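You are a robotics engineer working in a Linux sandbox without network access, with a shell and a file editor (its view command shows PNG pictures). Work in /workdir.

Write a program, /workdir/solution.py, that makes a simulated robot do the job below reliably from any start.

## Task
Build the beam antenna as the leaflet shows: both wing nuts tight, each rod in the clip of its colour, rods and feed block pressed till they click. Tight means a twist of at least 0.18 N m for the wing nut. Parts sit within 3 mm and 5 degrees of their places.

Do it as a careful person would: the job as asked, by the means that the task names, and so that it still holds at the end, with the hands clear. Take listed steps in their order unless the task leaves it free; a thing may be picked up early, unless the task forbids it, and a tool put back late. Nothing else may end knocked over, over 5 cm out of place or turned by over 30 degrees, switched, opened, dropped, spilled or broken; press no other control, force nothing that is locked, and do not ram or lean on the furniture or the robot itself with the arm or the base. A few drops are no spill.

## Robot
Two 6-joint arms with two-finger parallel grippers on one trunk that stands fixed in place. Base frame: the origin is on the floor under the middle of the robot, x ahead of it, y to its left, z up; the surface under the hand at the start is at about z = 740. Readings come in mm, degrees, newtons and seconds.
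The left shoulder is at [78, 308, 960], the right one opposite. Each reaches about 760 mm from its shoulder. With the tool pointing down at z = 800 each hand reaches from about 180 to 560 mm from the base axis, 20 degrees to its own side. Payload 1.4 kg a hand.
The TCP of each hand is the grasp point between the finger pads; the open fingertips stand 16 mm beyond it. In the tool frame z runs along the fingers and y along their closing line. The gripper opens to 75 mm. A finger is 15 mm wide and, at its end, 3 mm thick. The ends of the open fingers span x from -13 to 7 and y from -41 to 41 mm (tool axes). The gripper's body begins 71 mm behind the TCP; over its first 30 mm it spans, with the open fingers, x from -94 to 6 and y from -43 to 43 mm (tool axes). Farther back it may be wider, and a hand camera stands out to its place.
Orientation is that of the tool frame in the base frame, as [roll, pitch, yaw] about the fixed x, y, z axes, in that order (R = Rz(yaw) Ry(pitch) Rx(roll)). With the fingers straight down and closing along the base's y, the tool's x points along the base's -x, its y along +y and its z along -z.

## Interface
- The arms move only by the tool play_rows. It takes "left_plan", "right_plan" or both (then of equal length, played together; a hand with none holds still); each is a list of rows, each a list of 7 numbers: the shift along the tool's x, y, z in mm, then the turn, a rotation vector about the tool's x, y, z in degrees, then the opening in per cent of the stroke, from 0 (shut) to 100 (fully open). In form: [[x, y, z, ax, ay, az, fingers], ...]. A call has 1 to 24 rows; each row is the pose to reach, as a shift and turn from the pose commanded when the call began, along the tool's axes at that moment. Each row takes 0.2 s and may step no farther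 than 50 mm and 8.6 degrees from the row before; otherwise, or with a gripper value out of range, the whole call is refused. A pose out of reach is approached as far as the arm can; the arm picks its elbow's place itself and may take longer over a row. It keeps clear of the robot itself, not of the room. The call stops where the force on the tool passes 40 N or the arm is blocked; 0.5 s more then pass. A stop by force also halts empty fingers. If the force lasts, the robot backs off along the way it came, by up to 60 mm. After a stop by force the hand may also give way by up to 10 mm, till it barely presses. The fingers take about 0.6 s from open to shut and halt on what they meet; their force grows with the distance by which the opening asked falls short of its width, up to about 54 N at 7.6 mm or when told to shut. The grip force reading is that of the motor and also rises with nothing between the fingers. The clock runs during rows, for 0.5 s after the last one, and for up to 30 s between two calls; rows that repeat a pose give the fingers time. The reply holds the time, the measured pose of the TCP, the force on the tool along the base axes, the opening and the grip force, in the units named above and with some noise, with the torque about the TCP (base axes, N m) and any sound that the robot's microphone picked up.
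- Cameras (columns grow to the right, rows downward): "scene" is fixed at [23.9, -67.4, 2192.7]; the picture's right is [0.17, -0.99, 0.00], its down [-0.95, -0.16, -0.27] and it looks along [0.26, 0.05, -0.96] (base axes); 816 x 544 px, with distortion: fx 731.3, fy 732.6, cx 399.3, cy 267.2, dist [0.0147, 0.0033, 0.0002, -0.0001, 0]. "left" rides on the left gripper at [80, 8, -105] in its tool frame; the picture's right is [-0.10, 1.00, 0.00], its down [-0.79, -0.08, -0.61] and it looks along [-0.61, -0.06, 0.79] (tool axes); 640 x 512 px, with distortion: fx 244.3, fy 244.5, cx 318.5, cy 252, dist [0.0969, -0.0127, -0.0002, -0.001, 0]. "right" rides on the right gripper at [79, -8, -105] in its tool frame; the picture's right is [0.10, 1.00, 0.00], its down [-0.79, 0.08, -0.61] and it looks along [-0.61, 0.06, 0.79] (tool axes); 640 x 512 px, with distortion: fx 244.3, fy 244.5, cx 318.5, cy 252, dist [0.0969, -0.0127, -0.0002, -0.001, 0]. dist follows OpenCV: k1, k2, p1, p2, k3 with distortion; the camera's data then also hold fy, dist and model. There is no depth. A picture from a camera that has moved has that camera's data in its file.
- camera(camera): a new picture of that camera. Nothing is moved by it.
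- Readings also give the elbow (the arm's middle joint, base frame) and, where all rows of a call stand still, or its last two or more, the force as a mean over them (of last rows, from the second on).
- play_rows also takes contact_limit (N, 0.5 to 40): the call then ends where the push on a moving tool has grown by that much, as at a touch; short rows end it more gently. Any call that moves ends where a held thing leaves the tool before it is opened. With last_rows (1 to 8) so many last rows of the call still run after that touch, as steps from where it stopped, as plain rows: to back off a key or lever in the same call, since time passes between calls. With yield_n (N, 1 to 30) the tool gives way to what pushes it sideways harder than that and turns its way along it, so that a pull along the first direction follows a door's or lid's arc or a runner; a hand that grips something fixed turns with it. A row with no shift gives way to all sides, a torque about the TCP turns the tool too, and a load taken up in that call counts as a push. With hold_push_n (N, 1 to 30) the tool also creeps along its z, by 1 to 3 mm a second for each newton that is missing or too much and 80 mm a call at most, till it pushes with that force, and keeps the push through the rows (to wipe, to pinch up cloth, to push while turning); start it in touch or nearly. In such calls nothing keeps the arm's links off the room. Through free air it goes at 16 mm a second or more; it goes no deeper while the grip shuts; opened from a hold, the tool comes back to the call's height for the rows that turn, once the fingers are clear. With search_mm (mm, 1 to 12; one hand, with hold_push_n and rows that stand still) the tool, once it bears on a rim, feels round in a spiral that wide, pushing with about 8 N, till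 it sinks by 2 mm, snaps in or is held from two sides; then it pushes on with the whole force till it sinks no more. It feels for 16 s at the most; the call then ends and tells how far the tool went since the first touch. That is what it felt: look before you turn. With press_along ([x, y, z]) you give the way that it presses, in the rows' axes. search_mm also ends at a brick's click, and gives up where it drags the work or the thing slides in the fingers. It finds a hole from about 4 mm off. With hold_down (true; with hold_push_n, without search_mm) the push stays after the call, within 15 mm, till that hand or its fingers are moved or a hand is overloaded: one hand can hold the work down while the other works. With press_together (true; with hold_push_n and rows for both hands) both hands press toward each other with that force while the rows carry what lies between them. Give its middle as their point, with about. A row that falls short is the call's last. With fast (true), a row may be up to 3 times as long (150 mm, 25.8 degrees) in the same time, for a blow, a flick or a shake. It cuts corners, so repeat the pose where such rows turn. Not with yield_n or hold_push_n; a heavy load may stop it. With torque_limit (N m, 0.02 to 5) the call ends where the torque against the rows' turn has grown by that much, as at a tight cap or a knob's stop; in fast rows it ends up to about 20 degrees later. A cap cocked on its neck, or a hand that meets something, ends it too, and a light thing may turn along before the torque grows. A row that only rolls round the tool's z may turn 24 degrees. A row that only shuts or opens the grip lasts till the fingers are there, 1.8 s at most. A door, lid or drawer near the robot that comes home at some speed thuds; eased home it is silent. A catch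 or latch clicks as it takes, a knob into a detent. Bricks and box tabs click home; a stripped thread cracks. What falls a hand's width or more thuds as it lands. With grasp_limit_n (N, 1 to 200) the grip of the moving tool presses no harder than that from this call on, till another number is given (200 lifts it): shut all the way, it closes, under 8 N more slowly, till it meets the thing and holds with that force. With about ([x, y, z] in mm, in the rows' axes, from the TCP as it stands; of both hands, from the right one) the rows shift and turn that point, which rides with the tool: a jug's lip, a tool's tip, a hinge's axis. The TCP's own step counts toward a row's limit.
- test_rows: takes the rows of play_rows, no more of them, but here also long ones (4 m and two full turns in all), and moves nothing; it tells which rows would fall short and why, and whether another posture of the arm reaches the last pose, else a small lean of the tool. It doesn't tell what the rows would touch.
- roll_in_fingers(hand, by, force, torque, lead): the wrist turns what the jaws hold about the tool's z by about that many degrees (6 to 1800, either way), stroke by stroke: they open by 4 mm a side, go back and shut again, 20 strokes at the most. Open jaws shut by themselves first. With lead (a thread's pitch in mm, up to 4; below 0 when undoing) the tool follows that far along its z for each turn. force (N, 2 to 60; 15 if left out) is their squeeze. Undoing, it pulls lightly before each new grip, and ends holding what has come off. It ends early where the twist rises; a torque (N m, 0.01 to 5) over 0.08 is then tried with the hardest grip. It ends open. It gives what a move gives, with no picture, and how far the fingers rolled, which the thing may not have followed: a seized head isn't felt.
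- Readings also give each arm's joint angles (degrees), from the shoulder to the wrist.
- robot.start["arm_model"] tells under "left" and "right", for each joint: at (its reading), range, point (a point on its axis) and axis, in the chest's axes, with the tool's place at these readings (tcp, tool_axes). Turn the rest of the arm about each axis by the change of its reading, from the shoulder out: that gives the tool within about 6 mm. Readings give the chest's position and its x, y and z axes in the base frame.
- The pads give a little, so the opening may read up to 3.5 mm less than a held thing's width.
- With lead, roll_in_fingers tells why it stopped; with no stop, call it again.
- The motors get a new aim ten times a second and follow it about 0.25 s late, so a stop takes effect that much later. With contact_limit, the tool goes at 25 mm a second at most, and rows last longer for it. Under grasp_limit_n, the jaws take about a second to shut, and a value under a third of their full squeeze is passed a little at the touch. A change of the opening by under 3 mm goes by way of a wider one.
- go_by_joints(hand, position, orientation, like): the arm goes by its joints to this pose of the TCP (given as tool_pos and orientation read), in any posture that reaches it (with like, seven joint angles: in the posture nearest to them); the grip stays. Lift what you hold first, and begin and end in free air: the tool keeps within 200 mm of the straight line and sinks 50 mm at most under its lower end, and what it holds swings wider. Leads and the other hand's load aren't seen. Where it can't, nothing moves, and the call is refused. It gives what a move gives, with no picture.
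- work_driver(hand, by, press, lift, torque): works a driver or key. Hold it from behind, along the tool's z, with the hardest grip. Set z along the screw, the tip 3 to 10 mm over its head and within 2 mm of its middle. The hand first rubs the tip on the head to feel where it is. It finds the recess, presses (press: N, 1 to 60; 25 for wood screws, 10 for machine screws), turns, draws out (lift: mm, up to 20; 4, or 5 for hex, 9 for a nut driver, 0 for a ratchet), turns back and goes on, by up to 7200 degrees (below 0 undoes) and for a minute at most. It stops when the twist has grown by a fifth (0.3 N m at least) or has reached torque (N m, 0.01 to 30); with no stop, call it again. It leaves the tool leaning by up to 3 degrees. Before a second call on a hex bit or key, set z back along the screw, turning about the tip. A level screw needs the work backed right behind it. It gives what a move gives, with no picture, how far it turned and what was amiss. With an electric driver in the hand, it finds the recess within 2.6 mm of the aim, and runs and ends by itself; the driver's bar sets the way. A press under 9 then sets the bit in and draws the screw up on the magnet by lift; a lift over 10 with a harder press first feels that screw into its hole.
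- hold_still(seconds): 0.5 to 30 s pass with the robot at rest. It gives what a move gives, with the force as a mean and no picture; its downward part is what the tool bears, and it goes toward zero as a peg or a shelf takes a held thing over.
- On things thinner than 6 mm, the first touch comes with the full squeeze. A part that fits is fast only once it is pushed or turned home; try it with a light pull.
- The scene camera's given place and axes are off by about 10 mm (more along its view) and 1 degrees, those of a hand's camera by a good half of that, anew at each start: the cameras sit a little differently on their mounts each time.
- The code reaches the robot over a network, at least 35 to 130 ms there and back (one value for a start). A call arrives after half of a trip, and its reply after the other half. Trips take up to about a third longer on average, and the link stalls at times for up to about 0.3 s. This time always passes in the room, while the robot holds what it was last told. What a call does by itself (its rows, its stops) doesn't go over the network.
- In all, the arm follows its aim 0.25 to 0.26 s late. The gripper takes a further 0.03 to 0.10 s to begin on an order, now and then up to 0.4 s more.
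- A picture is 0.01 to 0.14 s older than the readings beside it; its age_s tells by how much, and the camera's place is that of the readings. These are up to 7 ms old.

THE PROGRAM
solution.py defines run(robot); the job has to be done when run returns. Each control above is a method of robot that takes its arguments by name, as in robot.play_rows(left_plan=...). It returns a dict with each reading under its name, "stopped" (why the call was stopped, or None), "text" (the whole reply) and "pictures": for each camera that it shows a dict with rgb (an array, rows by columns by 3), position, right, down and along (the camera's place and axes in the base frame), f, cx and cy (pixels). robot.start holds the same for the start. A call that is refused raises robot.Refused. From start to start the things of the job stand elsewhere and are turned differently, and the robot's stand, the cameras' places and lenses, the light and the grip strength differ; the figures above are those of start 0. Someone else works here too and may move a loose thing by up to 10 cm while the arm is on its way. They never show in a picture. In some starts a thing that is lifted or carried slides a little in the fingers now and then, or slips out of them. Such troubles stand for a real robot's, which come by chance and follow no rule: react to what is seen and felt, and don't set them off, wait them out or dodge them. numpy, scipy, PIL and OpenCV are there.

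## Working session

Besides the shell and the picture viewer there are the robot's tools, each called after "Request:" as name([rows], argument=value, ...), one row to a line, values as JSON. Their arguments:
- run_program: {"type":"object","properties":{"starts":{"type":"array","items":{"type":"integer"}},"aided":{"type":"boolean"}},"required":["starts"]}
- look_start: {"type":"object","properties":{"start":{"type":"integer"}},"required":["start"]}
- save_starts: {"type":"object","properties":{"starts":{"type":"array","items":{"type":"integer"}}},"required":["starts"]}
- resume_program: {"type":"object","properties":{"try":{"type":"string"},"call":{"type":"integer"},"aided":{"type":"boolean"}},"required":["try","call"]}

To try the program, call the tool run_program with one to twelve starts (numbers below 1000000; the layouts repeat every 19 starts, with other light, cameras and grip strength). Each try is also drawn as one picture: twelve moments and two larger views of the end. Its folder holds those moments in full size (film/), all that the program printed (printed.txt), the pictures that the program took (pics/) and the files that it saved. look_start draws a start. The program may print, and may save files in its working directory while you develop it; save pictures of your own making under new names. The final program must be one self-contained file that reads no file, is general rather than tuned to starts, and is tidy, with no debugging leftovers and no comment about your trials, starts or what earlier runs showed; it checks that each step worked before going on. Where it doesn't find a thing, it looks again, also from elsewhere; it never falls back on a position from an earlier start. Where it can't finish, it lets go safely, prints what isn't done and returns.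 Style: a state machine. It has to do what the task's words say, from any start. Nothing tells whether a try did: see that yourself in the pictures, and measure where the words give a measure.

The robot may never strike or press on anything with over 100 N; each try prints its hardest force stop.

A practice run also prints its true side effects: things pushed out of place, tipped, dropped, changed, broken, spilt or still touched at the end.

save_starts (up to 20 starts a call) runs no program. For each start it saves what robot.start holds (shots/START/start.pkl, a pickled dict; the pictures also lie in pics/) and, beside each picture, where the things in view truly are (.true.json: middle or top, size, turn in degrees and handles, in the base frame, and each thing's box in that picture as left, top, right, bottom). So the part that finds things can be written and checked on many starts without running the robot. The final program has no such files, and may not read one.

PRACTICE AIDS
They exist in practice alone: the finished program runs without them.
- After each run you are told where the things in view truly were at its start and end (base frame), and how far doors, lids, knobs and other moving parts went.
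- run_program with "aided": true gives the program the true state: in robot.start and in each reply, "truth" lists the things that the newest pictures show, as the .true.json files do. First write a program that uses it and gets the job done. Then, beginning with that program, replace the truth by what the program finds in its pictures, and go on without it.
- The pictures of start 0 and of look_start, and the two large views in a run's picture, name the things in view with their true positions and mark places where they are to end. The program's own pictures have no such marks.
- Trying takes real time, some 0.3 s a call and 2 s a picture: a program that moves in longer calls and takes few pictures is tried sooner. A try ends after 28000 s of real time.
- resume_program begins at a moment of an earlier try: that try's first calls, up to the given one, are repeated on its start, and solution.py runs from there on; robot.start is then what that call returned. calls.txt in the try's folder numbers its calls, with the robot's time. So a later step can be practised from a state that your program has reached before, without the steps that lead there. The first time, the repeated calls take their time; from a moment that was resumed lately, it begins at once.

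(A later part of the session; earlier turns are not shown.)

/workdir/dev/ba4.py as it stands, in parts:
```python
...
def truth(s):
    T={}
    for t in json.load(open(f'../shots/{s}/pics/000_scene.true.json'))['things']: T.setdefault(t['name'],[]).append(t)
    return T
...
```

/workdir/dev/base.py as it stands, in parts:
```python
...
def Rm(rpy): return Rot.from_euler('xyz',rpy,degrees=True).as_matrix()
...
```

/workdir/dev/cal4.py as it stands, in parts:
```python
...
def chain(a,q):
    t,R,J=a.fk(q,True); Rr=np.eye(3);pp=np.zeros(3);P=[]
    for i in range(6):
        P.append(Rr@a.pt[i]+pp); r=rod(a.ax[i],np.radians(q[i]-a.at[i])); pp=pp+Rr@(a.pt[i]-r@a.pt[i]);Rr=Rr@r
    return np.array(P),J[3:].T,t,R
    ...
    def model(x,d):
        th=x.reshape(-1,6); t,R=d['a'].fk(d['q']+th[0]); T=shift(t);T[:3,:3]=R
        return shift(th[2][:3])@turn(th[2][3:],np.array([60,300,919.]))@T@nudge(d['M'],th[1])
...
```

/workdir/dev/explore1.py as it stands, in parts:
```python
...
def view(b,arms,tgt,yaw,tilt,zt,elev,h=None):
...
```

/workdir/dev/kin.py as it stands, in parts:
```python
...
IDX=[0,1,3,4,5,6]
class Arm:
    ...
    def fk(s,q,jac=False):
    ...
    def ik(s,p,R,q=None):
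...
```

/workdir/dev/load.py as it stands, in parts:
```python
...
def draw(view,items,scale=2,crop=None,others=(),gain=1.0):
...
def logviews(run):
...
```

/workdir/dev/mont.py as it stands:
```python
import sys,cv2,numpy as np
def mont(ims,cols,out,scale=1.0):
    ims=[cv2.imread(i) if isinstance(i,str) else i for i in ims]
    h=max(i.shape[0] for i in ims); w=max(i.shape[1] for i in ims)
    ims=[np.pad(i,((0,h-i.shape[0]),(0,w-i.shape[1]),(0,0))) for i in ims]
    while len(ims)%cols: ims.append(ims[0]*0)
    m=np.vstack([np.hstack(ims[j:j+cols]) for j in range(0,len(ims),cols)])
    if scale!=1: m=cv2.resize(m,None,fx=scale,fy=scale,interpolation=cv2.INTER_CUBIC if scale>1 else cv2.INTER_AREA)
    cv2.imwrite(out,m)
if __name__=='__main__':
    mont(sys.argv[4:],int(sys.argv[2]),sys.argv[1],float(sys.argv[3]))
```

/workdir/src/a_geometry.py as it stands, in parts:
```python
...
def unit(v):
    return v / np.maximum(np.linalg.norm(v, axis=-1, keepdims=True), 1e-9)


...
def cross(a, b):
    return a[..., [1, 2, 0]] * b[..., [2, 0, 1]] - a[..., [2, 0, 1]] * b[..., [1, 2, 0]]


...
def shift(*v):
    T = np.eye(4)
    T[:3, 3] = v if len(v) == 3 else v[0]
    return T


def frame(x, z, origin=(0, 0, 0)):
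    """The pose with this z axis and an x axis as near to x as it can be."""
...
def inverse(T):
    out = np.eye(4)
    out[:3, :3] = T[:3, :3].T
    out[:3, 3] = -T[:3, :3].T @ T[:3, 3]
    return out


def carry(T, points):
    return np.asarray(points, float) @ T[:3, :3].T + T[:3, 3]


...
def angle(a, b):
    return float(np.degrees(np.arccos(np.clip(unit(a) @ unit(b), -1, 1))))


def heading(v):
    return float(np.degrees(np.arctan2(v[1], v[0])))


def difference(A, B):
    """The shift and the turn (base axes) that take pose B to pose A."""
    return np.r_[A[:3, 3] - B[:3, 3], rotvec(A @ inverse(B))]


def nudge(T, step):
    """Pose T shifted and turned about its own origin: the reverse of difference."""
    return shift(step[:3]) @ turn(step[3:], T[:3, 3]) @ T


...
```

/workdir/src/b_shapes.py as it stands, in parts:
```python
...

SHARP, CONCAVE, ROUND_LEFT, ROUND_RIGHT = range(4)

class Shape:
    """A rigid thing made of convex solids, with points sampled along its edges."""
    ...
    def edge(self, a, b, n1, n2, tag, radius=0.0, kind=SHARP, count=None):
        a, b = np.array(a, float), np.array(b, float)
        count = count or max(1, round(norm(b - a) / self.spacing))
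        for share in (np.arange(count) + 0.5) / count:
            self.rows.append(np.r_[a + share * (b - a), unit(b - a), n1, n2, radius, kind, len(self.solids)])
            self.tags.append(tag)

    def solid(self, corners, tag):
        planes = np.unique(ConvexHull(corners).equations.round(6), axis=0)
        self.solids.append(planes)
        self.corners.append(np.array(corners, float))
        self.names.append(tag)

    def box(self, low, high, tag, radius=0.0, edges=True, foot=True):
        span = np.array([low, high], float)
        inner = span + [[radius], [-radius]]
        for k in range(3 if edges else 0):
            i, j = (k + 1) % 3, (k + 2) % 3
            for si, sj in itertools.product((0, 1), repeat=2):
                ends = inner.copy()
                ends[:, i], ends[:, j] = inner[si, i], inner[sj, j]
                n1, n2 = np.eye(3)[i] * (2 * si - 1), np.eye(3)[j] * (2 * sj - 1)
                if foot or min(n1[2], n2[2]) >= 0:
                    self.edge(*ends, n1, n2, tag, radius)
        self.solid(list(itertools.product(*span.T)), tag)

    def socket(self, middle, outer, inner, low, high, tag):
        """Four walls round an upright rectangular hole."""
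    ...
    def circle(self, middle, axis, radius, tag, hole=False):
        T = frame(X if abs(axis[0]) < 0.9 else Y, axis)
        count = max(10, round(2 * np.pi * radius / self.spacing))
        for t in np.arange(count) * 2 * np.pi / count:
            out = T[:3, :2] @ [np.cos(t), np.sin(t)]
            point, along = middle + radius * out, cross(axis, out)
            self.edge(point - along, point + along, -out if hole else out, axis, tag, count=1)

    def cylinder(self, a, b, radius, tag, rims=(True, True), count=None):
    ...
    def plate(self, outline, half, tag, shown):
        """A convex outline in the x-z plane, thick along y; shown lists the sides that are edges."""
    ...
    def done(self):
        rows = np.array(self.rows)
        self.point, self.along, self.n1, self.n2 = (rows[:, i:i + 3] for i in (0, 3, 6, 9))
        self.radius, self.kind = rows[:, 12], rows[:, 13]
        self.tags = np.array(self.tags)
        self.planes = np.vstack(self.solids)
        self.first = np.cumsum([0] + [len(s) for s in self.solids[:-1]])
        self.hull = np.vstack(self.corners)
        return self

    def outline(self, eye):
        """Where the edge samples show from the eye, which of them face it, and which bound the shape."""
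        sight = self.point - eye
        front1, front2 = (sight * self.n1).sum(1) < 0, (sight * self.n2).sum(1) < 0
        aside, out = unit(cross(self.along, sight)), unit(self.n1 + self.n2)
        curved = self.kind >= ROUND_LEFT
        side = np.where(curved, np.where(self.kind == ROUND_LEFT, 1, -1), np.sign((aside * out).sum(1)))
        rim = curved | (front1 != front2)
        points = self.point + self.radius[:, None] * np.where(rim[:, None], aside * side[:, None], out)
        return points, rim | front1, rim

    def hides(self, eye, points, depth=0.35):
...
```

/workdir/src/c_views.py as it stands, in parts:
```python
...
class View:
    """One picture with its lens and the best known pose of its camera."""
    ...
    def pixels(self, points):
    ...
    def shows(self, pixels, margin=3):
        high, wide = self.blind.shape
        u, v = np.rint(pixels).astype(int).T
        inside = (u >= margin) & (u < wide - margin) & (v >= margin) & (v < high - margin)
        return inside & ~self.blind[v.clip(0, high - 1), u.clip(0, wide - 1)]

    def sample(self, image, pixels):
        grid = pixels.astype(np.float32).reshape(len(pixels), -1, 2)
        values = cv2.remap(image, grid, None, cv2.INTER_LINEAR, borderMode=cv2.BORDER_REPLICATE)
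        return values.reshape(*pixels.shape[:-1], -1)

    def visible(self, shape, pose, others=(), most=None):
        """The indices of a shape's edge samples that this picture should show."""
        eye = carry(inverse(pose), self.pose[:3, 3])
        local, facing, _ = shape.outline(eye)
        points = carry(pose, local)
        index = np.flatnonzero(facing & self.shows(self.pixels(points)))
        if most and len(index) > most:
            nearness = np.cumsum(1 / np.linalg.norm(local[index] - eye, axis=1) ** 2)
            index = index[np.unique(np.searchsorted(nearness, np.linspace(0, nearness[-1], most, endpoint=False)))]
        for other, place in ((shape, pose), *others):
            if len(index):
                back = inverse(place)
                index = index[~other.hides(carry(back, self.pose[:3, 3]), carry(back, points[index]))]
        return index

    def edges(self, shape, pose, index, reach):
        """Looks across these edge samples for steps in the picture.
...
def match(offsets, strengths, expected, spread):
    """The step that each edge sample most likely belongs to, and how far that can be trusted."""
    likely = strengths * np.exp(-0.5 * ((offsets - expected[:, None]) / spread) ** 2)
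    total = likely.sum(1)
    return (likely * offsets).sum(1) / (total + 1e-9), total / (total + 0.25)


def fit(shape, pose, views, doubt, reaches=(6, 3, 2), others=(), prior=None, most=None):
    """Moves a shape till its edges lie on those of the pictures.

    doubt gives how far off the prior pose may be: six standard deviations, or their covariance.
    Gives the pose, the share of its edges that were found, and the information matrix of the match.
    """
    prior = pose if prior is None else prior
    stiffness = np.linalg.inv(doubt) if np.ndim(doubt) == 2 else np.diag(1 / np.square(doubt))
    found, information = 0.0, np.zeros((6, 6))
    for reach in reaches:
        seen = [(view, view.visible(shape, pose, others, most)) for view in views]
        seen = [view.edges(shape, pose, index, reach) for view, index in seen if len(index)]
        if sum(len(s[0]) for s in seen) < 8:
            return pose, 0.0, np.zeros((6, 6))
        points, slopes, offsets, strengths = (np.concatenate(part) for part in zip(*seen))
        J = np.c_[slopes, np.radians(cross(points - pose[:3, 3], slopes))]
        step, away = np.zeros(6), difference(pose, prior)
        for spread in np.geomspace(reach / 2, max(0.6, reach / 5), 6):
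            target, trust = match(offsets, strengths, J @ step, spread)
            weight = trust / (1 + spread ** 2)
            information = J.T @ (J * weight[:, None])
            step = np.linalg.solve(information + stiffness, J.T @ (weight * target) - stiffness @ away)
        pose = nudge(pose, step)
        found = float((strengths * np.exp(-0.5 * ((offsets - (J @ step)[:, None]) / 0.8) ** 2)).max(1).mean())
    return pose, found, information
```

```bash
cd /workdir/dev; cat > t1.py <<'E'
from ba4 import *
from kin import Arm as KArm, IDX, Rm
for s in (5,2,15):
    st=pickle.load(open(f'../shots/{s}/start.pkl','rb')); log=pickle.load(open(f'../runs/006_start{s}/log.pkl','rb'))
    h='left'; a=KArm(st,h); D=[];Tq=[];W=[]
    for n,r in log[:75]:
        if 'cmd' not in r: continue
        q=np.array(r[h+'_joint angles'])[IDX]; q,_=a.ik(np.array(r[h+'_tool_pos']),Rm(r[h+'_orientation']),q); qc,e=a.ik(*r['cmd'][h],q)
        t,R,J=a.fk(q,True); w=np.r_[np.array(r[h+'_wrist_force'])/1000,r[h+'_torque']]
        if e<.1 and np.abs(qc-q).max()<3: D.append(qc-q); Tq.append(J.T@w)
    D=np.array(D);Tq=np.array(Tq); print(s,len(D))
    for j in range(6):
        A=np.c_[Tq[:,j],np.ones(len(D))]; x=np.linalg.lstsq(A,D[:,j],rcond=None)[0]; print('  j',j+1,'K',round(-57.3/x[0],1),'bias',x[1].round(2),'rms',(A@x-D[:,j]).std().round(3),'sd',D[:,j].std().round(2))
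print(log[3][1]['text'])
print({k:v for k,v in log[3][1].items() if k not in('text','cmd')})
E
python3 t1.py
```

```text
5 45
  j 1 K 188.6 bias 0.02 rms 0.204 sd 0.21
  j 2 K -63.9 bias -0.06 rms 0.705 sd 0.74
  j 3 K 65.6 bias -0.2 rms 0.286 sd 0.54
  j 4 K -149.9 bias 0.13 rms 0.319 sd 0.35
  j 5 K 123.2 bias 0.09 rms 0.388 sd 0.39
  j 6 K 23.1 bias 0.09 rms 0.326 sd 0.35
2 25
  j 1 K 458.9 bias -0.0 rms 0.196 sd 0.2
  j 2 K -33.9 bias 0.02 rms 0.73 sd 0.9
  j 3 K 39.8 bias 0.18 rms 0.728 sd 1.12
  j 4 K -53.4 bias -0.08 rms 0.388 sd 0.63
  j 5 K -54.6 bias 0.01 rms 0.481 sd 0.49
  j 6 K 14.8 bias -0.12 rms 0.268 sd 0.36
15 45
  j 1 K 234.1 bias 0.01 rms 0.25 sd 0.26
  j 2 K -81.7 bias -0.33 rms 0.76 sd 0.78
  j 3 K 56.7 bias 0.03 rms 0.46 sd 0.66
  j 4 K -76.6 bias -0.09 rms 0.375 sd 0.47
  j 5 K -125.5 bias 0.19 rms 0.383 sd 0.39
  j 6 K 42.3 bias 0.14 rms 0.41 sd 0.42
taken
{'stopped': None, 'taken': '', 'truth': [{'name': 'mast bracket', 'centre': [304.0, -179.0, 753.0], 'size': [84.0, 36.0, 12.0], 'yaw': -90.0, 'tilt': 27, 'foot_top_z': [740.0, 767.0]}, {'name': 'black antenna rod', 'centre': [408.0, 255.0, 764.0], 'size': [20.0, 176.0, 24.0], 'yaw': -96.0, 'tilt': 0, 'foot_top_z': [752.0, 776.0]}, {'name': 'white antenna rod', 'centre': [429.0, -424.0, 768.0], 'size': [20.0, 164.0, 32.0], 'yaw': 65.0, 'tilt': 0, 'foot_top_z': [752.0, 784.0]}, {'name': 'brown antenna rod', 'centre': [646.0, 270.0, 764.0], 'size': [20.0, 154.0, 24.0], 'yaw': -19.0, 'tilt': 0, 'foot_top_z': [752.0, 776.0]}, {'name': 'red antenna rod', 'centre': [568.0, -196.0, 764.0], 'size': [20.0, 150.0, 24.0], 'yaw': -18.0, 'tilt': 0, 'foot_top_z': [752.0, 776.0]}, {'name': 'orange antenna rod', 'centre': [549.0, 229.0, 764.0], 'size': [20.0, 146.0, 24.0], 'yaw': -179.0, 'tilt': 0, 'foot_top_z':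 [752.0, 776.0]}, {'name': 'yellow antenna rod', 'centre': [578.0, -407.0, 763.0], 'size': [20.0, 142.0, 24.0], 'yaw': 153.0, 'tilt': 90, 'foot_top_z': [748.0, 777.0]}, {'name': 'green antenna rod', 'centre': [398.0, 144.0, 762.0], 'size': [20.0, 138.0, 24.0], 'yaw': 103.0, 'tilt': 90, 'foot_top_z': [752.0, 772.0]}, {'name': 'blue antenna rod', 'centre': [448.0, -270.0, 764.0], 'size': [20.0, 134.0, 24.0], 'yaw': 166.0, 'tilt': 0, 'foot_top_z': [752.0, 776.0]}, {'name': 'purple feed block', 'centre': [461.0, -162.0, 767.0], 'size': [20.0, 30.0, 31.0], 'yaw': -150.0, 'tilt': 0, 'foot_top_z': [752.0, 783.0]}, {'name': 'wing nut', 'centre': [578.0, 27.0, 762.0], 'size': [32.0, 12.0, 20.0], 'yaw': 8.0, 'tilt': 0, 'foot_top_z': [752.0, 772.0]}, {'name': 'wing nut', 'centre': [292.0, 165.0, 746.0], 'size': [32.0, 12.0, 20.0], 'yaw': -70.0, 'tilt': 90, 'foot_top_z': [740.0, 752.0]}, {'name': 'antenna boom', 'centre': [510.0, -30.0, 782.0], 'size': [470.0, 21.0, 31.0], 'yaw': -90.0, 'tilt': 0, 'foot_top_z': [766.0, 797.0]}, {'name': 'beam antenna work board', 'centre': [485.0, -30.0, 759.0], 'size': [860.0, 340.0, 38.0], 'yaw': -90.0, 'tilt': 0, 'foot_top_z': [740.0, 778.0]}, {'name': 'beam antenna leaflet', 'centre': [789.0, -61.0, 873.0], 'size': [420.0, 193.0, 265.0], 'yaw': -88.0, 'tilt': 0, 'foot_top_z': [740.0, 1005.0]}, {'name': 'clothes brush', 'centre': [805.0, 280.0, 757.0], 'size': [124.0, 40.0, 34.0], 'yaw': -170.0, 'tilt': 0, 'foot_top_z': [740.0, 774.0]}], 'pictures': {'left': {'position': array([430.1, 108.4, 920.2]), 'right': array([ 0.33,  0.93, -0.13]), 'down': array([0.26, 0.05, 0.97]), 'along': array([ 0.91, -0.35, -0.23]), 'f': 244.3, 'cx': 318.5, 'cy': 252.0, 'fy': 244.5, 'dist': array([ 0.1 , -0.01, -0.  , -0.  ,  0.  ]), 'model': 'radial', 'age_s': 0.028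, 'rgb': array([[[176, 199, 212],
        [177, 200, 214],
        [178, 201, 215],
        ...,
        [246, 245, 245],
        [255, 255, 254],
        [255, 254, 254]],

       [[175, 198, 211],
        [176, 199, 213],
        [176, 199, 214],
        ...,
        [255, 254, 254],
        [255, 255, 254],
        [255, 255, 255]],

       [[175, 197, 211],
        [175, 199, 212],
        [174, 198, 212],
        ...,
        [255, 254, 254],
        [255, 255, 255],
        [255, 255, 255]],

       ...,

       [[105,  85,  63],
        [104,  84,  62],
        [104,  85,  63],
        ...,
        [174, 157, 130],
        [175, 157, 130],
        [176, 158, 130]],

       [[104,  85,  62],
        [103,  85,  62],
        [103,  84,  61],
        ...,
        [175, 157, 130],
        [175, 157, 130],
        [176, 158, 130]],

       [[105,  86,  63],
        [105,  85,  64],
        [104,  85,  63],
        ...,
        [176, 158, 131],
        [176, 157, 131],
        [175, 157, 130]]], shape=(512, 640, 3), dtype=uint8)}}}
```

```bash
cd /workdir/dev; cat > t1.py <<'E'
from ba4 import *
ims=[]
for s,h in((3,'left'),(3,'right'),(8,'left'),(8,'right')):
    st=pickle.load(open(f'../shots/{s}/start.pkl','rb')); ims.append(draw(View(st['pictures'][h]),[],1,gain=1.6))
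v=logviews('007_start11'); ims+=[draw(v[i],[],1,gain=1.6) for i in(7,9)]; print([v[i].reading['left_grip_width'] for i in (7,9)])
mont(ims,3,'../v/a.png')
for s in range(19):
    T=truth(s)
    for c in('left','right'):
        for t in json.load(open(f'../shots/{s}/pics/000_{c}.true.json'))['things']: T.setdefault(t['name'],[]).append(t)
    b=np.array(T['beam antenna work board'][0]['centre'])+[25,0,0]
    print(s,b[:2],[ (k[-8:],(np.array(T[k][0]['centre'])-b)[:2].tolist(),T[k][0].get('yaw')) for k in T if not any(w in k for w in('rod','nut','brack','feed','boom','board'))])
E
python3 t1.py
```

```text
[20.0, 0.0]
0 [460. -30.] [(' t-shirt', [-81.0, 615.0], None), ('y basket', [-85.0, 620.0], -90.0)]
1 [ 560. -130.] []
2 [ 510. -180.] []
3 [460. -80.] []
4 [560. -30.] [(' t-shirt', [-81.0, 615.0], None), ('y basket', [-85.0, 620.0], -90.0)]
5 [460.  20.] []
6 [510. 220.] []
7 [460. -30.] []
8 [ 460. -130.] []
9 [510.  20.] [(' t-shirt', [-81.0, 615.0], None), ('y basket', [-85.0, 620.0], -90.0)]
10 [460.  20.] []
11 [460. -80.] []
12 [ 510. -130.] [(' t-shirt', [-81.0, 615.0], None), ('y basket', [-85.0, 620.0], -90.0)]
13 [560.  70.] []
14 [560. -30.] []
15 [510. -30.] [(' t-shirt', [-81.0, 615.0], None), ('y basket', [-85.0, 620.0], -90.0)]Traceback (most recent call last):
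  File "/workdir/dev/t1.py", line 11, in <module>
    b=np.array(T['beam antenna work board'][0]['centre'])+[25,0,0]
               ~^^^^^^^^^^^^^^^^^^^^^^^^^^^
KeyError: 'beam antenna work board'
```

View /workdir/v/a.png

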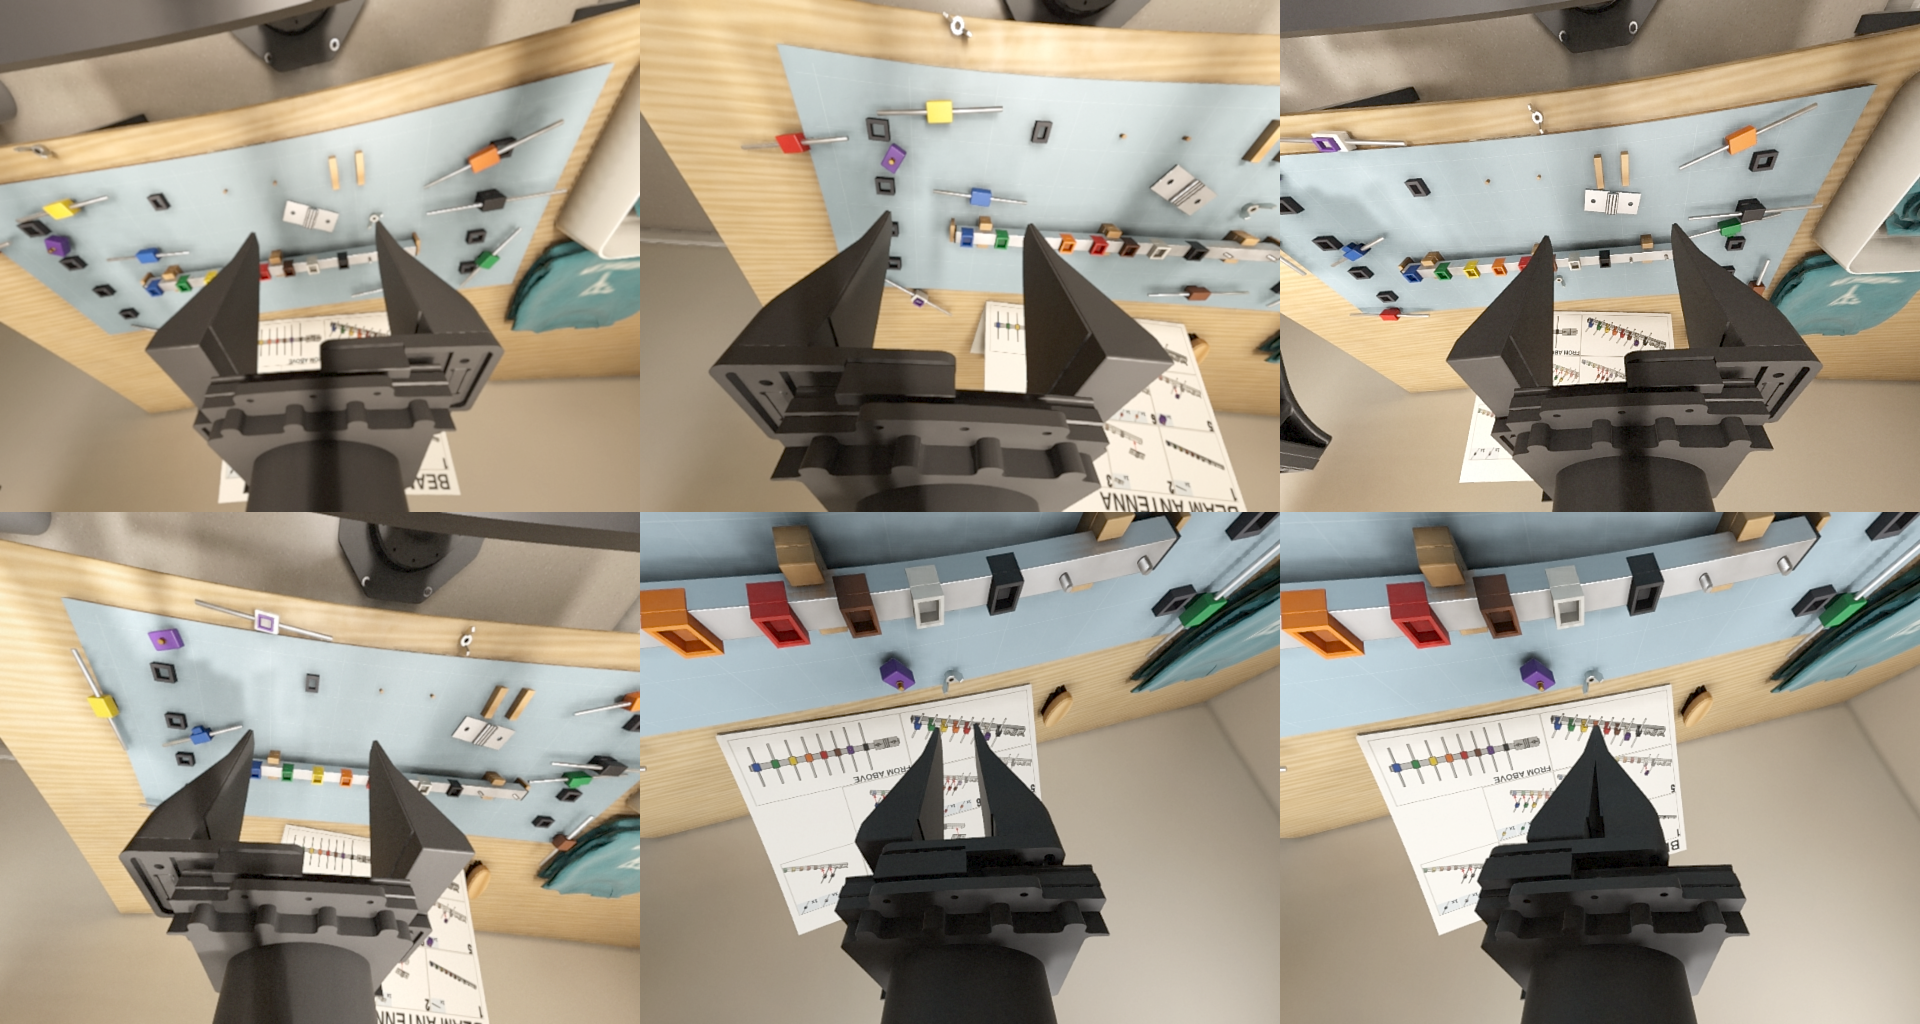

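```bash
cd /workdir; python3 - <<'E'
import re
p='src/b_shapes.py'; s=open(p).read()
s=s.replace('''        self.solid(list(itertools.product(*span.T)), tag)
''','''        self.solid(list(itertools.product(*((span + inner) / 2).T)), tag)
''')
s=s.replace('''        self.hull = np.vstack(self.corners)
''','''        self.hull = np.vstack(self.corners)
        self.middle = (self.hull.min(0) + self.hull.max(0)) / 2
''')
s=s.replace('''        """Where the edge samples show from the eye, which of them face it, and which bound the shape."""''','''        """Where the edge samples show from the eye, and which of them make an edge in its picture."""''')
s=s.replace('''        return points, rim | front1, rim
''','''        return points, rim | (front1 & (self.radius < 1))
''')
s=s.replace("SHARP, CONCAVE, ROUND_LEFT, ROUND_RIGHT = range(4)","SHARP, ROUND_LEFT, ROUND_RIGHT = range(3)")
open(p,'w').write(s)
p='src/c_views.py'; s=open(p).read()
s=s.replace("local, facing, _ = shape.outline(eye)","local, facing = shape.outline(eye)")
i=s.index("def fit(")
s=s[:i]+'''def fit(shape, pose, views, doubt, reaches=(6, 3, 2), others=(), prior=None, most=None, pivot=None):
    """Moves a shape till its edges lie on those of the pictures.

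    doubt gives how far off the prior pose may be, as a shift and a turn about the pivot (a point in the
    shape's frame): six standard deviations, or their covariance.
    Gives the pose, the share of its edges that were found, and the information matrix of the match.
    """
    lever = shift(shape.middle if pivot is None else pivot)
    prior = (pose if prior is None else prior) @ lever
    stiffness = np.linalg.inv(doubt) if np.ndim(doubt) == 2 else np.diag(1 / np.square(doubt))
    found, information = 0.0, np.zeros((6, 6))
    for reach in reaches:
        seen = [(view, view.visible(shape, pose, others, most)) for view in views]
        seen = [view.edges(shape, pose, index, reach) for view, index in seen if len(index)]
        if sum(len(s[0]) for s in seen) < 8:
            return pose, 0.0, np.zeros((6, 6))
        points, slopes, offsets, strengths = (np.concatenate(part) for part in zip(*seen))
        handle = pose @ lever
        J = np.c_[slopes, np.radians(cross(points - handle[:3, 3], slopes))]
        step, away = np.zeros(6), difference(handle, prior)
        for spread in np.geomspace(reach / 2, max(0.6, reach / 5), 6):
            target, trust = match(offsets, strengths, J @ step, spread)
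            weight = trust / (1 + spread ** 2)
            information = J.T @ (J * weight[:, None])
            step = np.linalg.solve(information + stiffness, J.T @ (weight * target) - stiffness @ away)
        pose = nudge(handle, step) @ inverse(lever)
        found = float((strengths * np.exp(-0.5 * ((offsets - (J @ step)[:, None]) / 0.8) ** 2)).max(1).mean())
    return pose, found, information


def locate(view, shape, doubt, reaches, others=(), starts=(np.zeros(6),)):
    """Corrects the pose of a picture's camera by a shape at the origin, trying each of the starts."""
    eye = view.pose[:3, 3]
    guesses = [nudge(shift(eye), start) @ shift(-eye) for start in starts]
    pose, found, information = max((fit(shape, guess, [view], doubt, reaches, others, np.eye(4), 600, eye)
                                    for guess in guesses), key=lambda result: result[1])
    return inverse(pose) @ view.pose, found, information
'''
open(p,'w').write(s)
E
cat > src/d_things.py <<'E'


# ---------------------------------------------------------------------------- the kit and the hand

TABLE, MAT, BOOM_TOP, CLIP_TOP, STUD_TOP = 740.0, 752.0, 785.7, 794.0, 797.2
MAT_LOW, MAT_HIGH = np.array([-195.0, -430.0]), np.array([145.0, 430.0])
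STUDS = (218.0, 160.0)
CLIPS = {"black": 116, "white": 64, "brown": 22, "red": -22, "orange": -68, "yellow": -116, "green": -166, "blue": -218}
LENGTHS = {"black": 176, "white": 164, "brown": 154, "red": 150, "orange": 146, "yellow": 142, "green": 138,
           "blue": 134}
STROKE = 75.0


def add_outline(shape):
    shape.spacing = 8
    shape.box([*MAT_LOW, TABLE], [*MAT_HIGH, MAT], "mat", foot=False)
    return shape


def add_board(shape):
    """The work board with its cradle, holders, rails and pegs."""
    for side in (-1, 1):
        for y in (189, 0, -191):
            shape.box((side * 16.3 - 5.4, y - 9, MAT), (side * 16.3 + 5.4, y + 9, 777.5), "post", 0.8)
        shape.box((-14.6, side * 240.45 - 3.05, MAT), (14.6, side * 240.45 + 3.05, 777.1), "stop", 0.8)
        for x in (-130, -60, 10, 80):
            shape.socket((x, side * 338), (11.15, 12.1), (6.8, 7.8), MAT, 763.5, "holder")
    shape.socket((-143, -140), (11.2, 9.2), (6.8, 4.7), MAT, 763.6, "holder")
    for y in (158, 122):
        shape.box((-165, y - 5, MAT), (-121, y + 5, 765.3), "rail", 0.8)
    for y in (35, -40):
        shape.cylinder((-143, y, MAT), (-143, y, 759.8), 2.2, "peg", (False, True))
    return add_outline(shape)


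def add_boom(shape):
    shape.box((-9.6, -234.3, 765.7), (9.6, 234.3, BOOM_TOP), "boom")
    for colour, y in CLIPS.items():
        shape.socket((0, y), (10.15, 9.2), (7.05, 6.0), BOOM_TOP, 794.3, colour)
        shape.box((-10.15, y - 9.2, 771.8), (10.15, y + 9.2, BOOM_TOP), colour, edges=False)
        for side in (-1, 1):
            shape.edge((side * 10.15, y - 9.2, 771.8), (side * 10.15, y + 9.2, 771.8), side * X, -Z, colour)
            for end in (-1, 1):
                corner = np.array([side * 10.15, y + end * 9.2, 0])
                shape.edge(corner + 771.8 * Z, corner + BOOM_TOP * Z, side * X, end * Y, colour)
    for y in STUDS:
        shape.cylinder((0, y, BOOM_TOP), (0, y, STUD_TOP), 2.6, "stud", (False, True))
    return shape


def rod_shape(colour):
    """A rod along y, on its plug."""
    shape = Shape(1.5)
    shape.box((-10, -14, 8), (10, 14, 23.8), "body", 1.2)
    shape.box((-5.9, -6.9, 0), (5.9, 6.9, 8.5), "plug")
    if colour == "white":
        shape.socket((0, 0), (6.9, 8.95), (5.2, 7.2), 23.8, 31.8, "socket")
    shape.spacing = 3
    for side in (-1, 1):
        shape.cylinder((0, side * 14, 15.8), (0, side * LENGTHS[colour] / 2, 15.8), 3, "bar", (False, True))
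    return shape.done()


def feed_shape():
    shape = Shape(1.5)
    shape.box((-10, -15, 7), (10, 15, 23), "body", 1.5)
    shape.box((-4, -6, 0), (4, 6, 7.5), "plug")
    shape.cylinder((0, 0, 23), (0, 0, 30.6), 3.2, "post", (False, True))
    return shape.done()


def nut_shape():
    """A wing nut with its wings along x."""
    shape = Shape(1.0)
    shape.cylinder((0, 0, 0), (0, 0, 9.1), 6, "body")
    shape.circle(9.1 * Z, Z, 3, "bore", hole=True)
    shape.circle(0 * Z, -Z, 3, "bore", hole=True)
    wing = [(5, 1.45), (9.6, 4.05), (15.9, 11.3), (15.6, 19.1), (10.8, 19.7), (5, 9.05)]
    for side in (-1, 1):
        shape.plate([(side * x, z) for x, z in wing], 1.3, "wing", range(5))
    return shape.done()


def bracket_shape():
    """The mast bracket with its holes along x."""
    shape = Shape(2.0)
    shape.box((-42, -17.9, 0), (42, 17.9, 4.2), "plate")
    for x in (-29, 29):
        shape.circle(np.array([x, 0, 4.2]), Z, 3.7, "hole", hole=True)
        shape.circle(np.array([x, 0, 0]), -Z, 3.7, "hole", hole=True)
    shape.box((-7.3, -17, 2.5), (7.3, 17, 12), "saddle", 1.5, foot=False)
    shape.spacing = 4
    for x in (-4.9, -3.3, -0.8, 0.8, 3.3, 4.9):
        shape.edge((x, -15, 12.3), (x, 15, 12.3), Z, Z, "stripe")
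    return shape.done()


# Cross-sections of a finger: z, front and back x, and inner and outer y from its pad.
FINGER = [(16, 5.7, -3.8, 0, 2.75), (8, 6.2, -11.2, 0, 4.15), (-2, 6, -20.7, 0.3, 5.6), (-20, 7.3, -34.7, 1.1, 9.8),
          (-38, 6.5, -44, 2.4, 18.7), (-55, 6.5, -75, 3, 24.5), (-71, 6, -94, 3, 24.5)]


def finger_rings(opening, side):
    return [np.array([(x, side * (opening / 2 + y), z)
                      for x, y in ((front, outer), (front, inner), (back, inner), (back, inner + 2))])
            for z, front, back, inner, outer in FINGER]


def hand_shape(opening):
    """The fingers and the gripper's body, in the tool frame."""
    shape = Shape(1.5)
    for side in (-1, 1):
        rings = finger_rings(opening, side)
        shape.edge(rings[0][0], rings[0][1], X, Z, "finger", count=2)
        shape.edge(rings[0][1], rings[0][2], -side * Y, Z, "finger")
        for k, (a, b) in enumerate(zip(rings, rings[1:])):
            if k < 4:
                shape.edge(a[0], b[0], X, unit(side * Y + 0.5 * Z - 0.3 * X), "finger")
                shape.edge(a[1], b[1], X, -side * Y, "finger")
                shape.edge(a[2], b[2], -X, -side * Y, "finger")
            shape.solid(np.vstack([a, b]), "finger")
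    shape.box((-94, -50, -105), (8, 50, -54), "body", edges=False)
    shape.box((-80, -38, -170), (-5, 38, -100), "wrist", edges=False)
    return shape.done()


OUTLINE = add_outline(Shape()).done()
BOARD = add_board(Shape(2.5)).done()
BOOM = add_boom(Shape(2.5)).done()
FIXTURE = add_board(add_boom(Shape(2.5))).done()
SHAPES = {**{colour: rod_shape(colour) for colour in CLIPS}, "feed": feed_shape(), "nut": nut_shape(),
          "bracket": bracket_shape()}
E
cat > src/e_chain.py <<'E'


# ---------------------------------------------------------------------------- arm geometry


def wrap(degrees):
    return (degrees + 180) % 360 - 180


class Chain:
    """The joints of one arm as its readings describe them, in the robot's base frame."""

    def __init__(self, model, chest):
        used = [i for i, (low, high) in enumerate(model["range"]) if high > low]
        self.used, self.at, self.limits = used, np.array(model["at"])[used], np.array(model["range"])[used]
        self.points, self.axes = np.array(model["point"])[used] + chest, unit(np.array(model["axis"])[used])
        self.home = frame(model["tool_axes"][0], model["tool_axes"][2], np.array(model["tcp"]) + chest)
        self.wrist = self.points[5] + self.axes[5] * ((self.points[4] - self.points[5]) @ self.axes[5])

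    def forward(self, joints):
        """For rows of joint angles: the tool's poses, and each joint's axis and a point on it."""
        turns = np.radians(np.atleast_2d(joints) - self.at)
        T = np.tile(np.eye(4), (len(turns), 1, 1))
        axes, points = [], []
        for axis, point, t in zip(self.axes, self.points, turns.T):
            axes.append(T[:, :3, :3] @ axis)
            points.append(T[:, :3, :3] @ point + T[:, :3, 3])
            K = cross(np.eye(3), axis)
            step = np.tile(np.eye(4), (len(turns), 1, 1))
            step[:, :3, :3] += np.sin(t)[:, None, None] * K + (1 - np.cos(t))[:, None, None] * (K @ K)
            step[:, :3, 3] = point - step[:, :3, :3] @ point
            T = T @ step
        return T @ self.home, np.stack(axes, 1), np.stack(points, 1)

    def solve(self, poses):
        """The elbow-up joint angles for rows of poses. Out of reach, the elbow's angle falls below its range."""
        def flat(v, radial):
            return (v * radial).sum(-1) + 1j * v[..., 2]

        normal, base = self.axes[1], self.points[0]
        ahead = cross(normal, Z)
        shoulder, elbow, hinge, wrist = (flat(p - base, ahead) for p in (*self.points[1:4], self.wrist))
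        upper, fore, link, along = elbow - shoulder, hinge - elbow, wrist - hinge, self.home[:3, 2]
        goal = poses[:, :3, :3] @ carry(inverse(self.home), self.wrist) + poses[:, :3, 3] - base
        radial = unit(goal * [1, 1, 0])
        pitch = np.exp(1j * np.angle(flat(poses[:, :3, 2], radial) / flat(along, ahead)))
        span = flat(goal, radial) - link * pitch - shoulder
        cosine = (abs(span) ** 2 - abs(upper) ** 2 - abs(fore) ** 2) / (2 * abs(upper * fore))
        bend = np.angle(fore / upper) + np.arccos(cosine.clip(-1, 1))
        lift = -np.angle(span / (upper + fore * np.exp(-1j * bend)))
        swing = np.angle((radial[:, 0] + 1j * radial[:, 1]) / (ahead[0] + 1j * ahead[1])) * self.axes[0, 2]
        lean = np.arcsin((poses[:, :3, 2] * cross(Z, radial)).sum(1).clip(-1, 1)) - np.arcsin(along @ normal)
        pin = flat(self.axes[4], ahead) * pitch
        pin = np.einsum("nij,ni->nj", poses[:, :3, :3], pin.real[:, None] * radial + pin.imag[:, None] * Z)
        roll = np.radians(heading(self.axes[4] @ self.home[:3, :3])) - np.arctan2(pin[:, 1], pin[:, 0])
        joints = wrap(self.at + np.degrees(np.column_stack([
            swing, lift, bend, -np.angle(pitch) - lift - bend, lean * np.sign(cross(self.axes[4], along) @ normal),
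            roll * np.sign(self.axes[5] @ along)])))
        joints[:, 2] -= 200 * np.maximum(cosine - 1, 0)
        return joints

    def room(self, joints):
        """How many degrees each posture has left to its nearest limit or to a stretched elbow."""
        low, high = self.limits.T
        return np.minimum(joints - np.maximum(low, [-180, -180, 30, -180, 15, -180]),
                          np.minimum(high, [180, 180, 180, 180, 165, 180]) - joints).min(-1)

    def weights(self, joints):
        """Roughly the torque that gravity puts on each joint, in N m."""
        tool, axes, points = self.forward(joints)
        hand = tool[:, :3, :3] @ [-44, 0, -120] + tool[:, :3, 3]
        torque = np.zeros((len(tool), 6))
        for weight, place, count in ((7.8, points[:, 2], 2), (8.8, points[:, 3], 3), (8.8, hand, 6)):
            torque[:, :count] += (axes * cross(place[:, None] - points, -weight * Z)).sum(2)[:, :count] / 1000
        return torque


def differences(A, B):
    turns = Rotation.from_matrix(A[:, :3, :3] @ B[:, :3, :3].transpose(0, 2, 1)).as_rotvec()
    return np.c_[A[:, :3, 3] - B[:, :3, 3], np.degrees(turns)]


class Calibration:
    """Where a hand and its camera truly are on the bench, learnt from the pictures.

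    The unknowns, six each: the arm's stand; each joint's offset, sag, backlash and scale; the camera's mount.
    """

    DOUBT = np.r_[25, 25, 12, 1.2, 1.2, 1.5, [2] * 6, 0.1, 0.3, 0.3, 0.7, 0.7, 0.7, [0.06] * 6, [1] * 6,
                  5, 4, 6, 0.6, 0.6, 0.6]
    USUAL = np.r_[[0] * 18, -0.17, -0.03, -0.03, -0.03, -0.06, -0.03, [0] * 12]
    GRAIN = np.diag([0.15, 0.15, 0.15, 0.04, 0.04, 0.04]) ** 2

    def __init__(self, chain, stand, mount):
        self.chain, self.given_stand, self.given_mount = chain, stand @ shift(chain.points[0]), mount
        self.values, self.covariance = self.USUAL.copy(), np.diag(self.DOUBT ** 2)
        self.sights, self.glances = [], []

    @property
    def stand(self):
        return nudge(self.given_stand, self.values[:6]) @ shift(-self.chain.points[0])

    @property
    def mount(self):
        return nudge(self.given_mount, self.values[30:])

    def terms(self, joints, slack):
        joints = np.atleast_2d(joints)
        return np.stack([np.ones_like(joints), self.chain.weights(joints), np.clip(slack / 0.2, -1, 1) + 0 * joints,
                         (joints - [0, 40, 90, 40, 90, 0]) / 100], 1)

    def errors(self, joints, slack):
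        return (self.terms(joints, slack) * self.values[6:30].reshape(4, 6)).sum(1)

    def tools(self, joints, slack=0.0):
        return self.stand @ self.chain.forward(joints + self.errors(joints, slack))[0]

    def joints(self, poses, slack=0.0):
        """The readings at which the tool truly has these poses."""
        true = self.chain.solve(inverse(self.stand) @ poses)
        return true - self.errors(true - self.errors(true, slack), slack)

    def cameras(self, joints, slack):
        """The camera's poses, and how they change with the unknowns."""
        stand, terms = self.stand, self.terms(joints, slack)
        tool, axes, points = self.chain.forward(joints + (terms * self.values[6:30].reshape(4, 6)).sum(1))
        tool, axes, points = stand @ tool, axes @ stand[:3, :3].T, carry(stand, points)
        camera = tool @ self.mount
        eye = camera[:, None, :3, 3]
        J = np.zeros((len(camera), 36, 6))
        J[:, :6] = np.eye(6)
        J[:, 3:6, :3] = np.radians(cross(np.eye(3), eye - points[:, :1]))
        turns = np.concatenate([np.radians(cross(axes, eye - points)), axes], 2)
        J[:, 6:30] = (terms[..., None] * turns[:, None]).reshape(-1, 24, 6)
        J[:, 30:33, :3] = J[:, 33:, 3:] = tool[:, :3, :3].transpose(0, 2, 1)
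        return camera, J.transpose(0, 2, 1)

    def expect(self, joints, slack):
        camera, J = self.cameras(joints, slack)
        return camera[0], J[0] @ self.covariance @ J[0].T + 6 * self.GRAIN

    def trust(self, information):
        return information @ np.linalg.inv(2 * np.eye(6) + self.GRAIN @ information)

    def add_sight(self, joints, slack, camera, information):
        """A picture of the board put the camera at this pose on the bench."""
        self.sights.append((joints, slack, camera, self.trust(information)))
        self.update()

    def add_glance(self, mount, information):
        """A picture of the fingers put the camera at this pose in the tool frame."""
        self.glances.append((mount, self.trust(information) / (1 + len(self.glances) / 4)))
        self.update()

    def update(self):
        for _ in range(3):
            H = np.diag(1 / self.DOUBT ** 2)
            pull = H @ (self.USUAL - self.values)
            rows = [(difference(mount, self.mount), np.eye(36)[30:], W) for mount, W in self.glances]
            if self.sights:
                joints, slack, seen, trust = (np.array(part) for part in zip(*self.sights))
                camera, J = self.cameras(joints, slack)
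                rows += zip(differences(seen, camera), J, trust)
            for off, J, W in rows:
                misfit = off @ np.linalg.solve(np.eye(6) + W @ J @ self.covariance @ J.T, W) @ off
                W = W / (1 + misfit / 25)
                H, pull = H + J.T @ W @ J, pull + J.T @ W @ off
            covariance = np.linalg.inv(H)
            self.values = self.values + covariance @ pull
        self.covariance = covariance
E
cd dev; cat > t1.py <<'E'
from load import *
st=pickle.load(open('../shots/0/start.pkl','rb'))
rng=np.random.default_rng(0)
for h in('left','right'):
    c=Chain(st['arm_model'][h],np.array(st['chest position']))
    q=rng.uniform([-60,-30,20,-80,20,-110],[60,80,140,80,160,110],(2000,6))
    T=c.forward(q)[0]; t=time.time(); q2=c.solve(T); print(time.time()-t,np.percentile(np.abs(q2-q),[50,80,95],axis=0))
    print(c.forward(np.array(st[h+'_joint angles'])[c.used])[0][0,:3,3],st[h+'_tool_pos'])
    K=Calibration(c,np.eye(4),shift(80,8,-105)); K.values+=rng.normal(size=36)*K.DOUBT
    cam,J=K.cameras(q[:1],0.1); v=K.values.copy(); E=[]
    for i in range(36):
        K.values=v+np.eye(36)[i]*1e-3; E.append(np.abs(differences(K.cameras(q[:1],.1)[0],cam)[0]/1e-3-J[0,:,i]).max())
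    print(np.round(E,2)); K.values=v
    print(np.percentile(np.abs(K.joints(K.tools(q))-q),[50,80],axis=0))
print(len(FIXTURE.point),len(FIXTURE.planes))
E
python3 t1.py
```

```text
0.0011577606201171875 [[0.   0.01 0.01 0.   0.   0.  ]
 [0.01 0.01 0.02 0.01 0.01 0.01]
 [0.05 0.05 0.09 0.04 0.02 0.04]]
[292.12 415.7  984.45] [292.3, 415.8, 984.8]
[0.   0.   0.   0.1  0.11 0.05 0.   0.   0.   0.   0.   0.   0.   0.   0.   0.   0.   0.   0.   0.   0.   0.   0.   0.   0.   0.   0.   0.   0.   0.   0.   0.   0.
 0.   0.   0.  ]
[[0.01 0.01 0.01 0.   0.   0.  ]
 [0.01 0.01 0.02 0.01 0.01 0.01]]
0.0009870529174804688 [[0.01 0.   0.   0.   0.   0.  ]
 [0.01 0.   0.   0.01 0.01 0.01]
 [0.04 0.01 0.02 0.03 0.02 0.04]]
[ 334.37 -210.41  988.47] [333.8, -210.7, 988.5]
[0.   0.   0.   0.07 0.04 0.04 0.   0.   0.   0.   0.   0.   0.   0.01 0.   0.   0.   0.   0.   0.   0.   0.   0.   0.   0.   0.   0.   0.   0.   0.   0.   0.   0.
 0.   0.   0.  ]
[[0.01 0.   0.   0.   0.   0.  ]
 [0.01 0.   0.01 0.01 0.01 0.01]]
4174 568
```

```bash
cd /workdir/dev; cat > t1.py <<'E'
from load import *
def matness(view):
    tones=cv2.GaussianBlur(view.rgb,(0,0),1.5).astype(np.float32)+4
    blue=np.log(tones[...,2]/tones[...,0]); green=np.log(tones[...,1]**2/(tones[...,0]*tones[...,2])); light=tones.mean(2)
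    grid=np.stack(np.meshgrid(np.arange(280,680,8.),np.arange(-500,500,8.),[MAT]),-1).reshape(-1,3)
    px=view.pixels(grid); px=px[view.shows(px)]
    b,g,l=view.sample(np.dstack([blue,green,light]),px).T
    lit=l>0.55*np.percentile(l,80)
    top=lit&(b>np.percentile(b[lit],65))
    b0,g0,l0=np.median(b[top]),np.median(g[top]),np.median(l[top])
    return np.exp(-((blue-b0)/np.where(blue>b0,.2,.11))**2-((green-g0)/.12)**2)*np.clip(light/l0*4-1,0,1),(b0,g0,l0)
ims=[]
for s in range(0,38,2):
    st=pickle.load(open(f'../shots/{s}/start.pkl','rb'))
    for c in('scene','left','right'):
        v=View(st['pictures'][c]); m,i=matness(v); ims.append(cv2.resize((m*255).astype(np.uint8),(200,150),interpolation=cv2.INTER_AREA)[...,None].repeat(3,2))
mont(ims,9,'../v/a.png')
E
python3 t1.py
```

```text
(no output)
```

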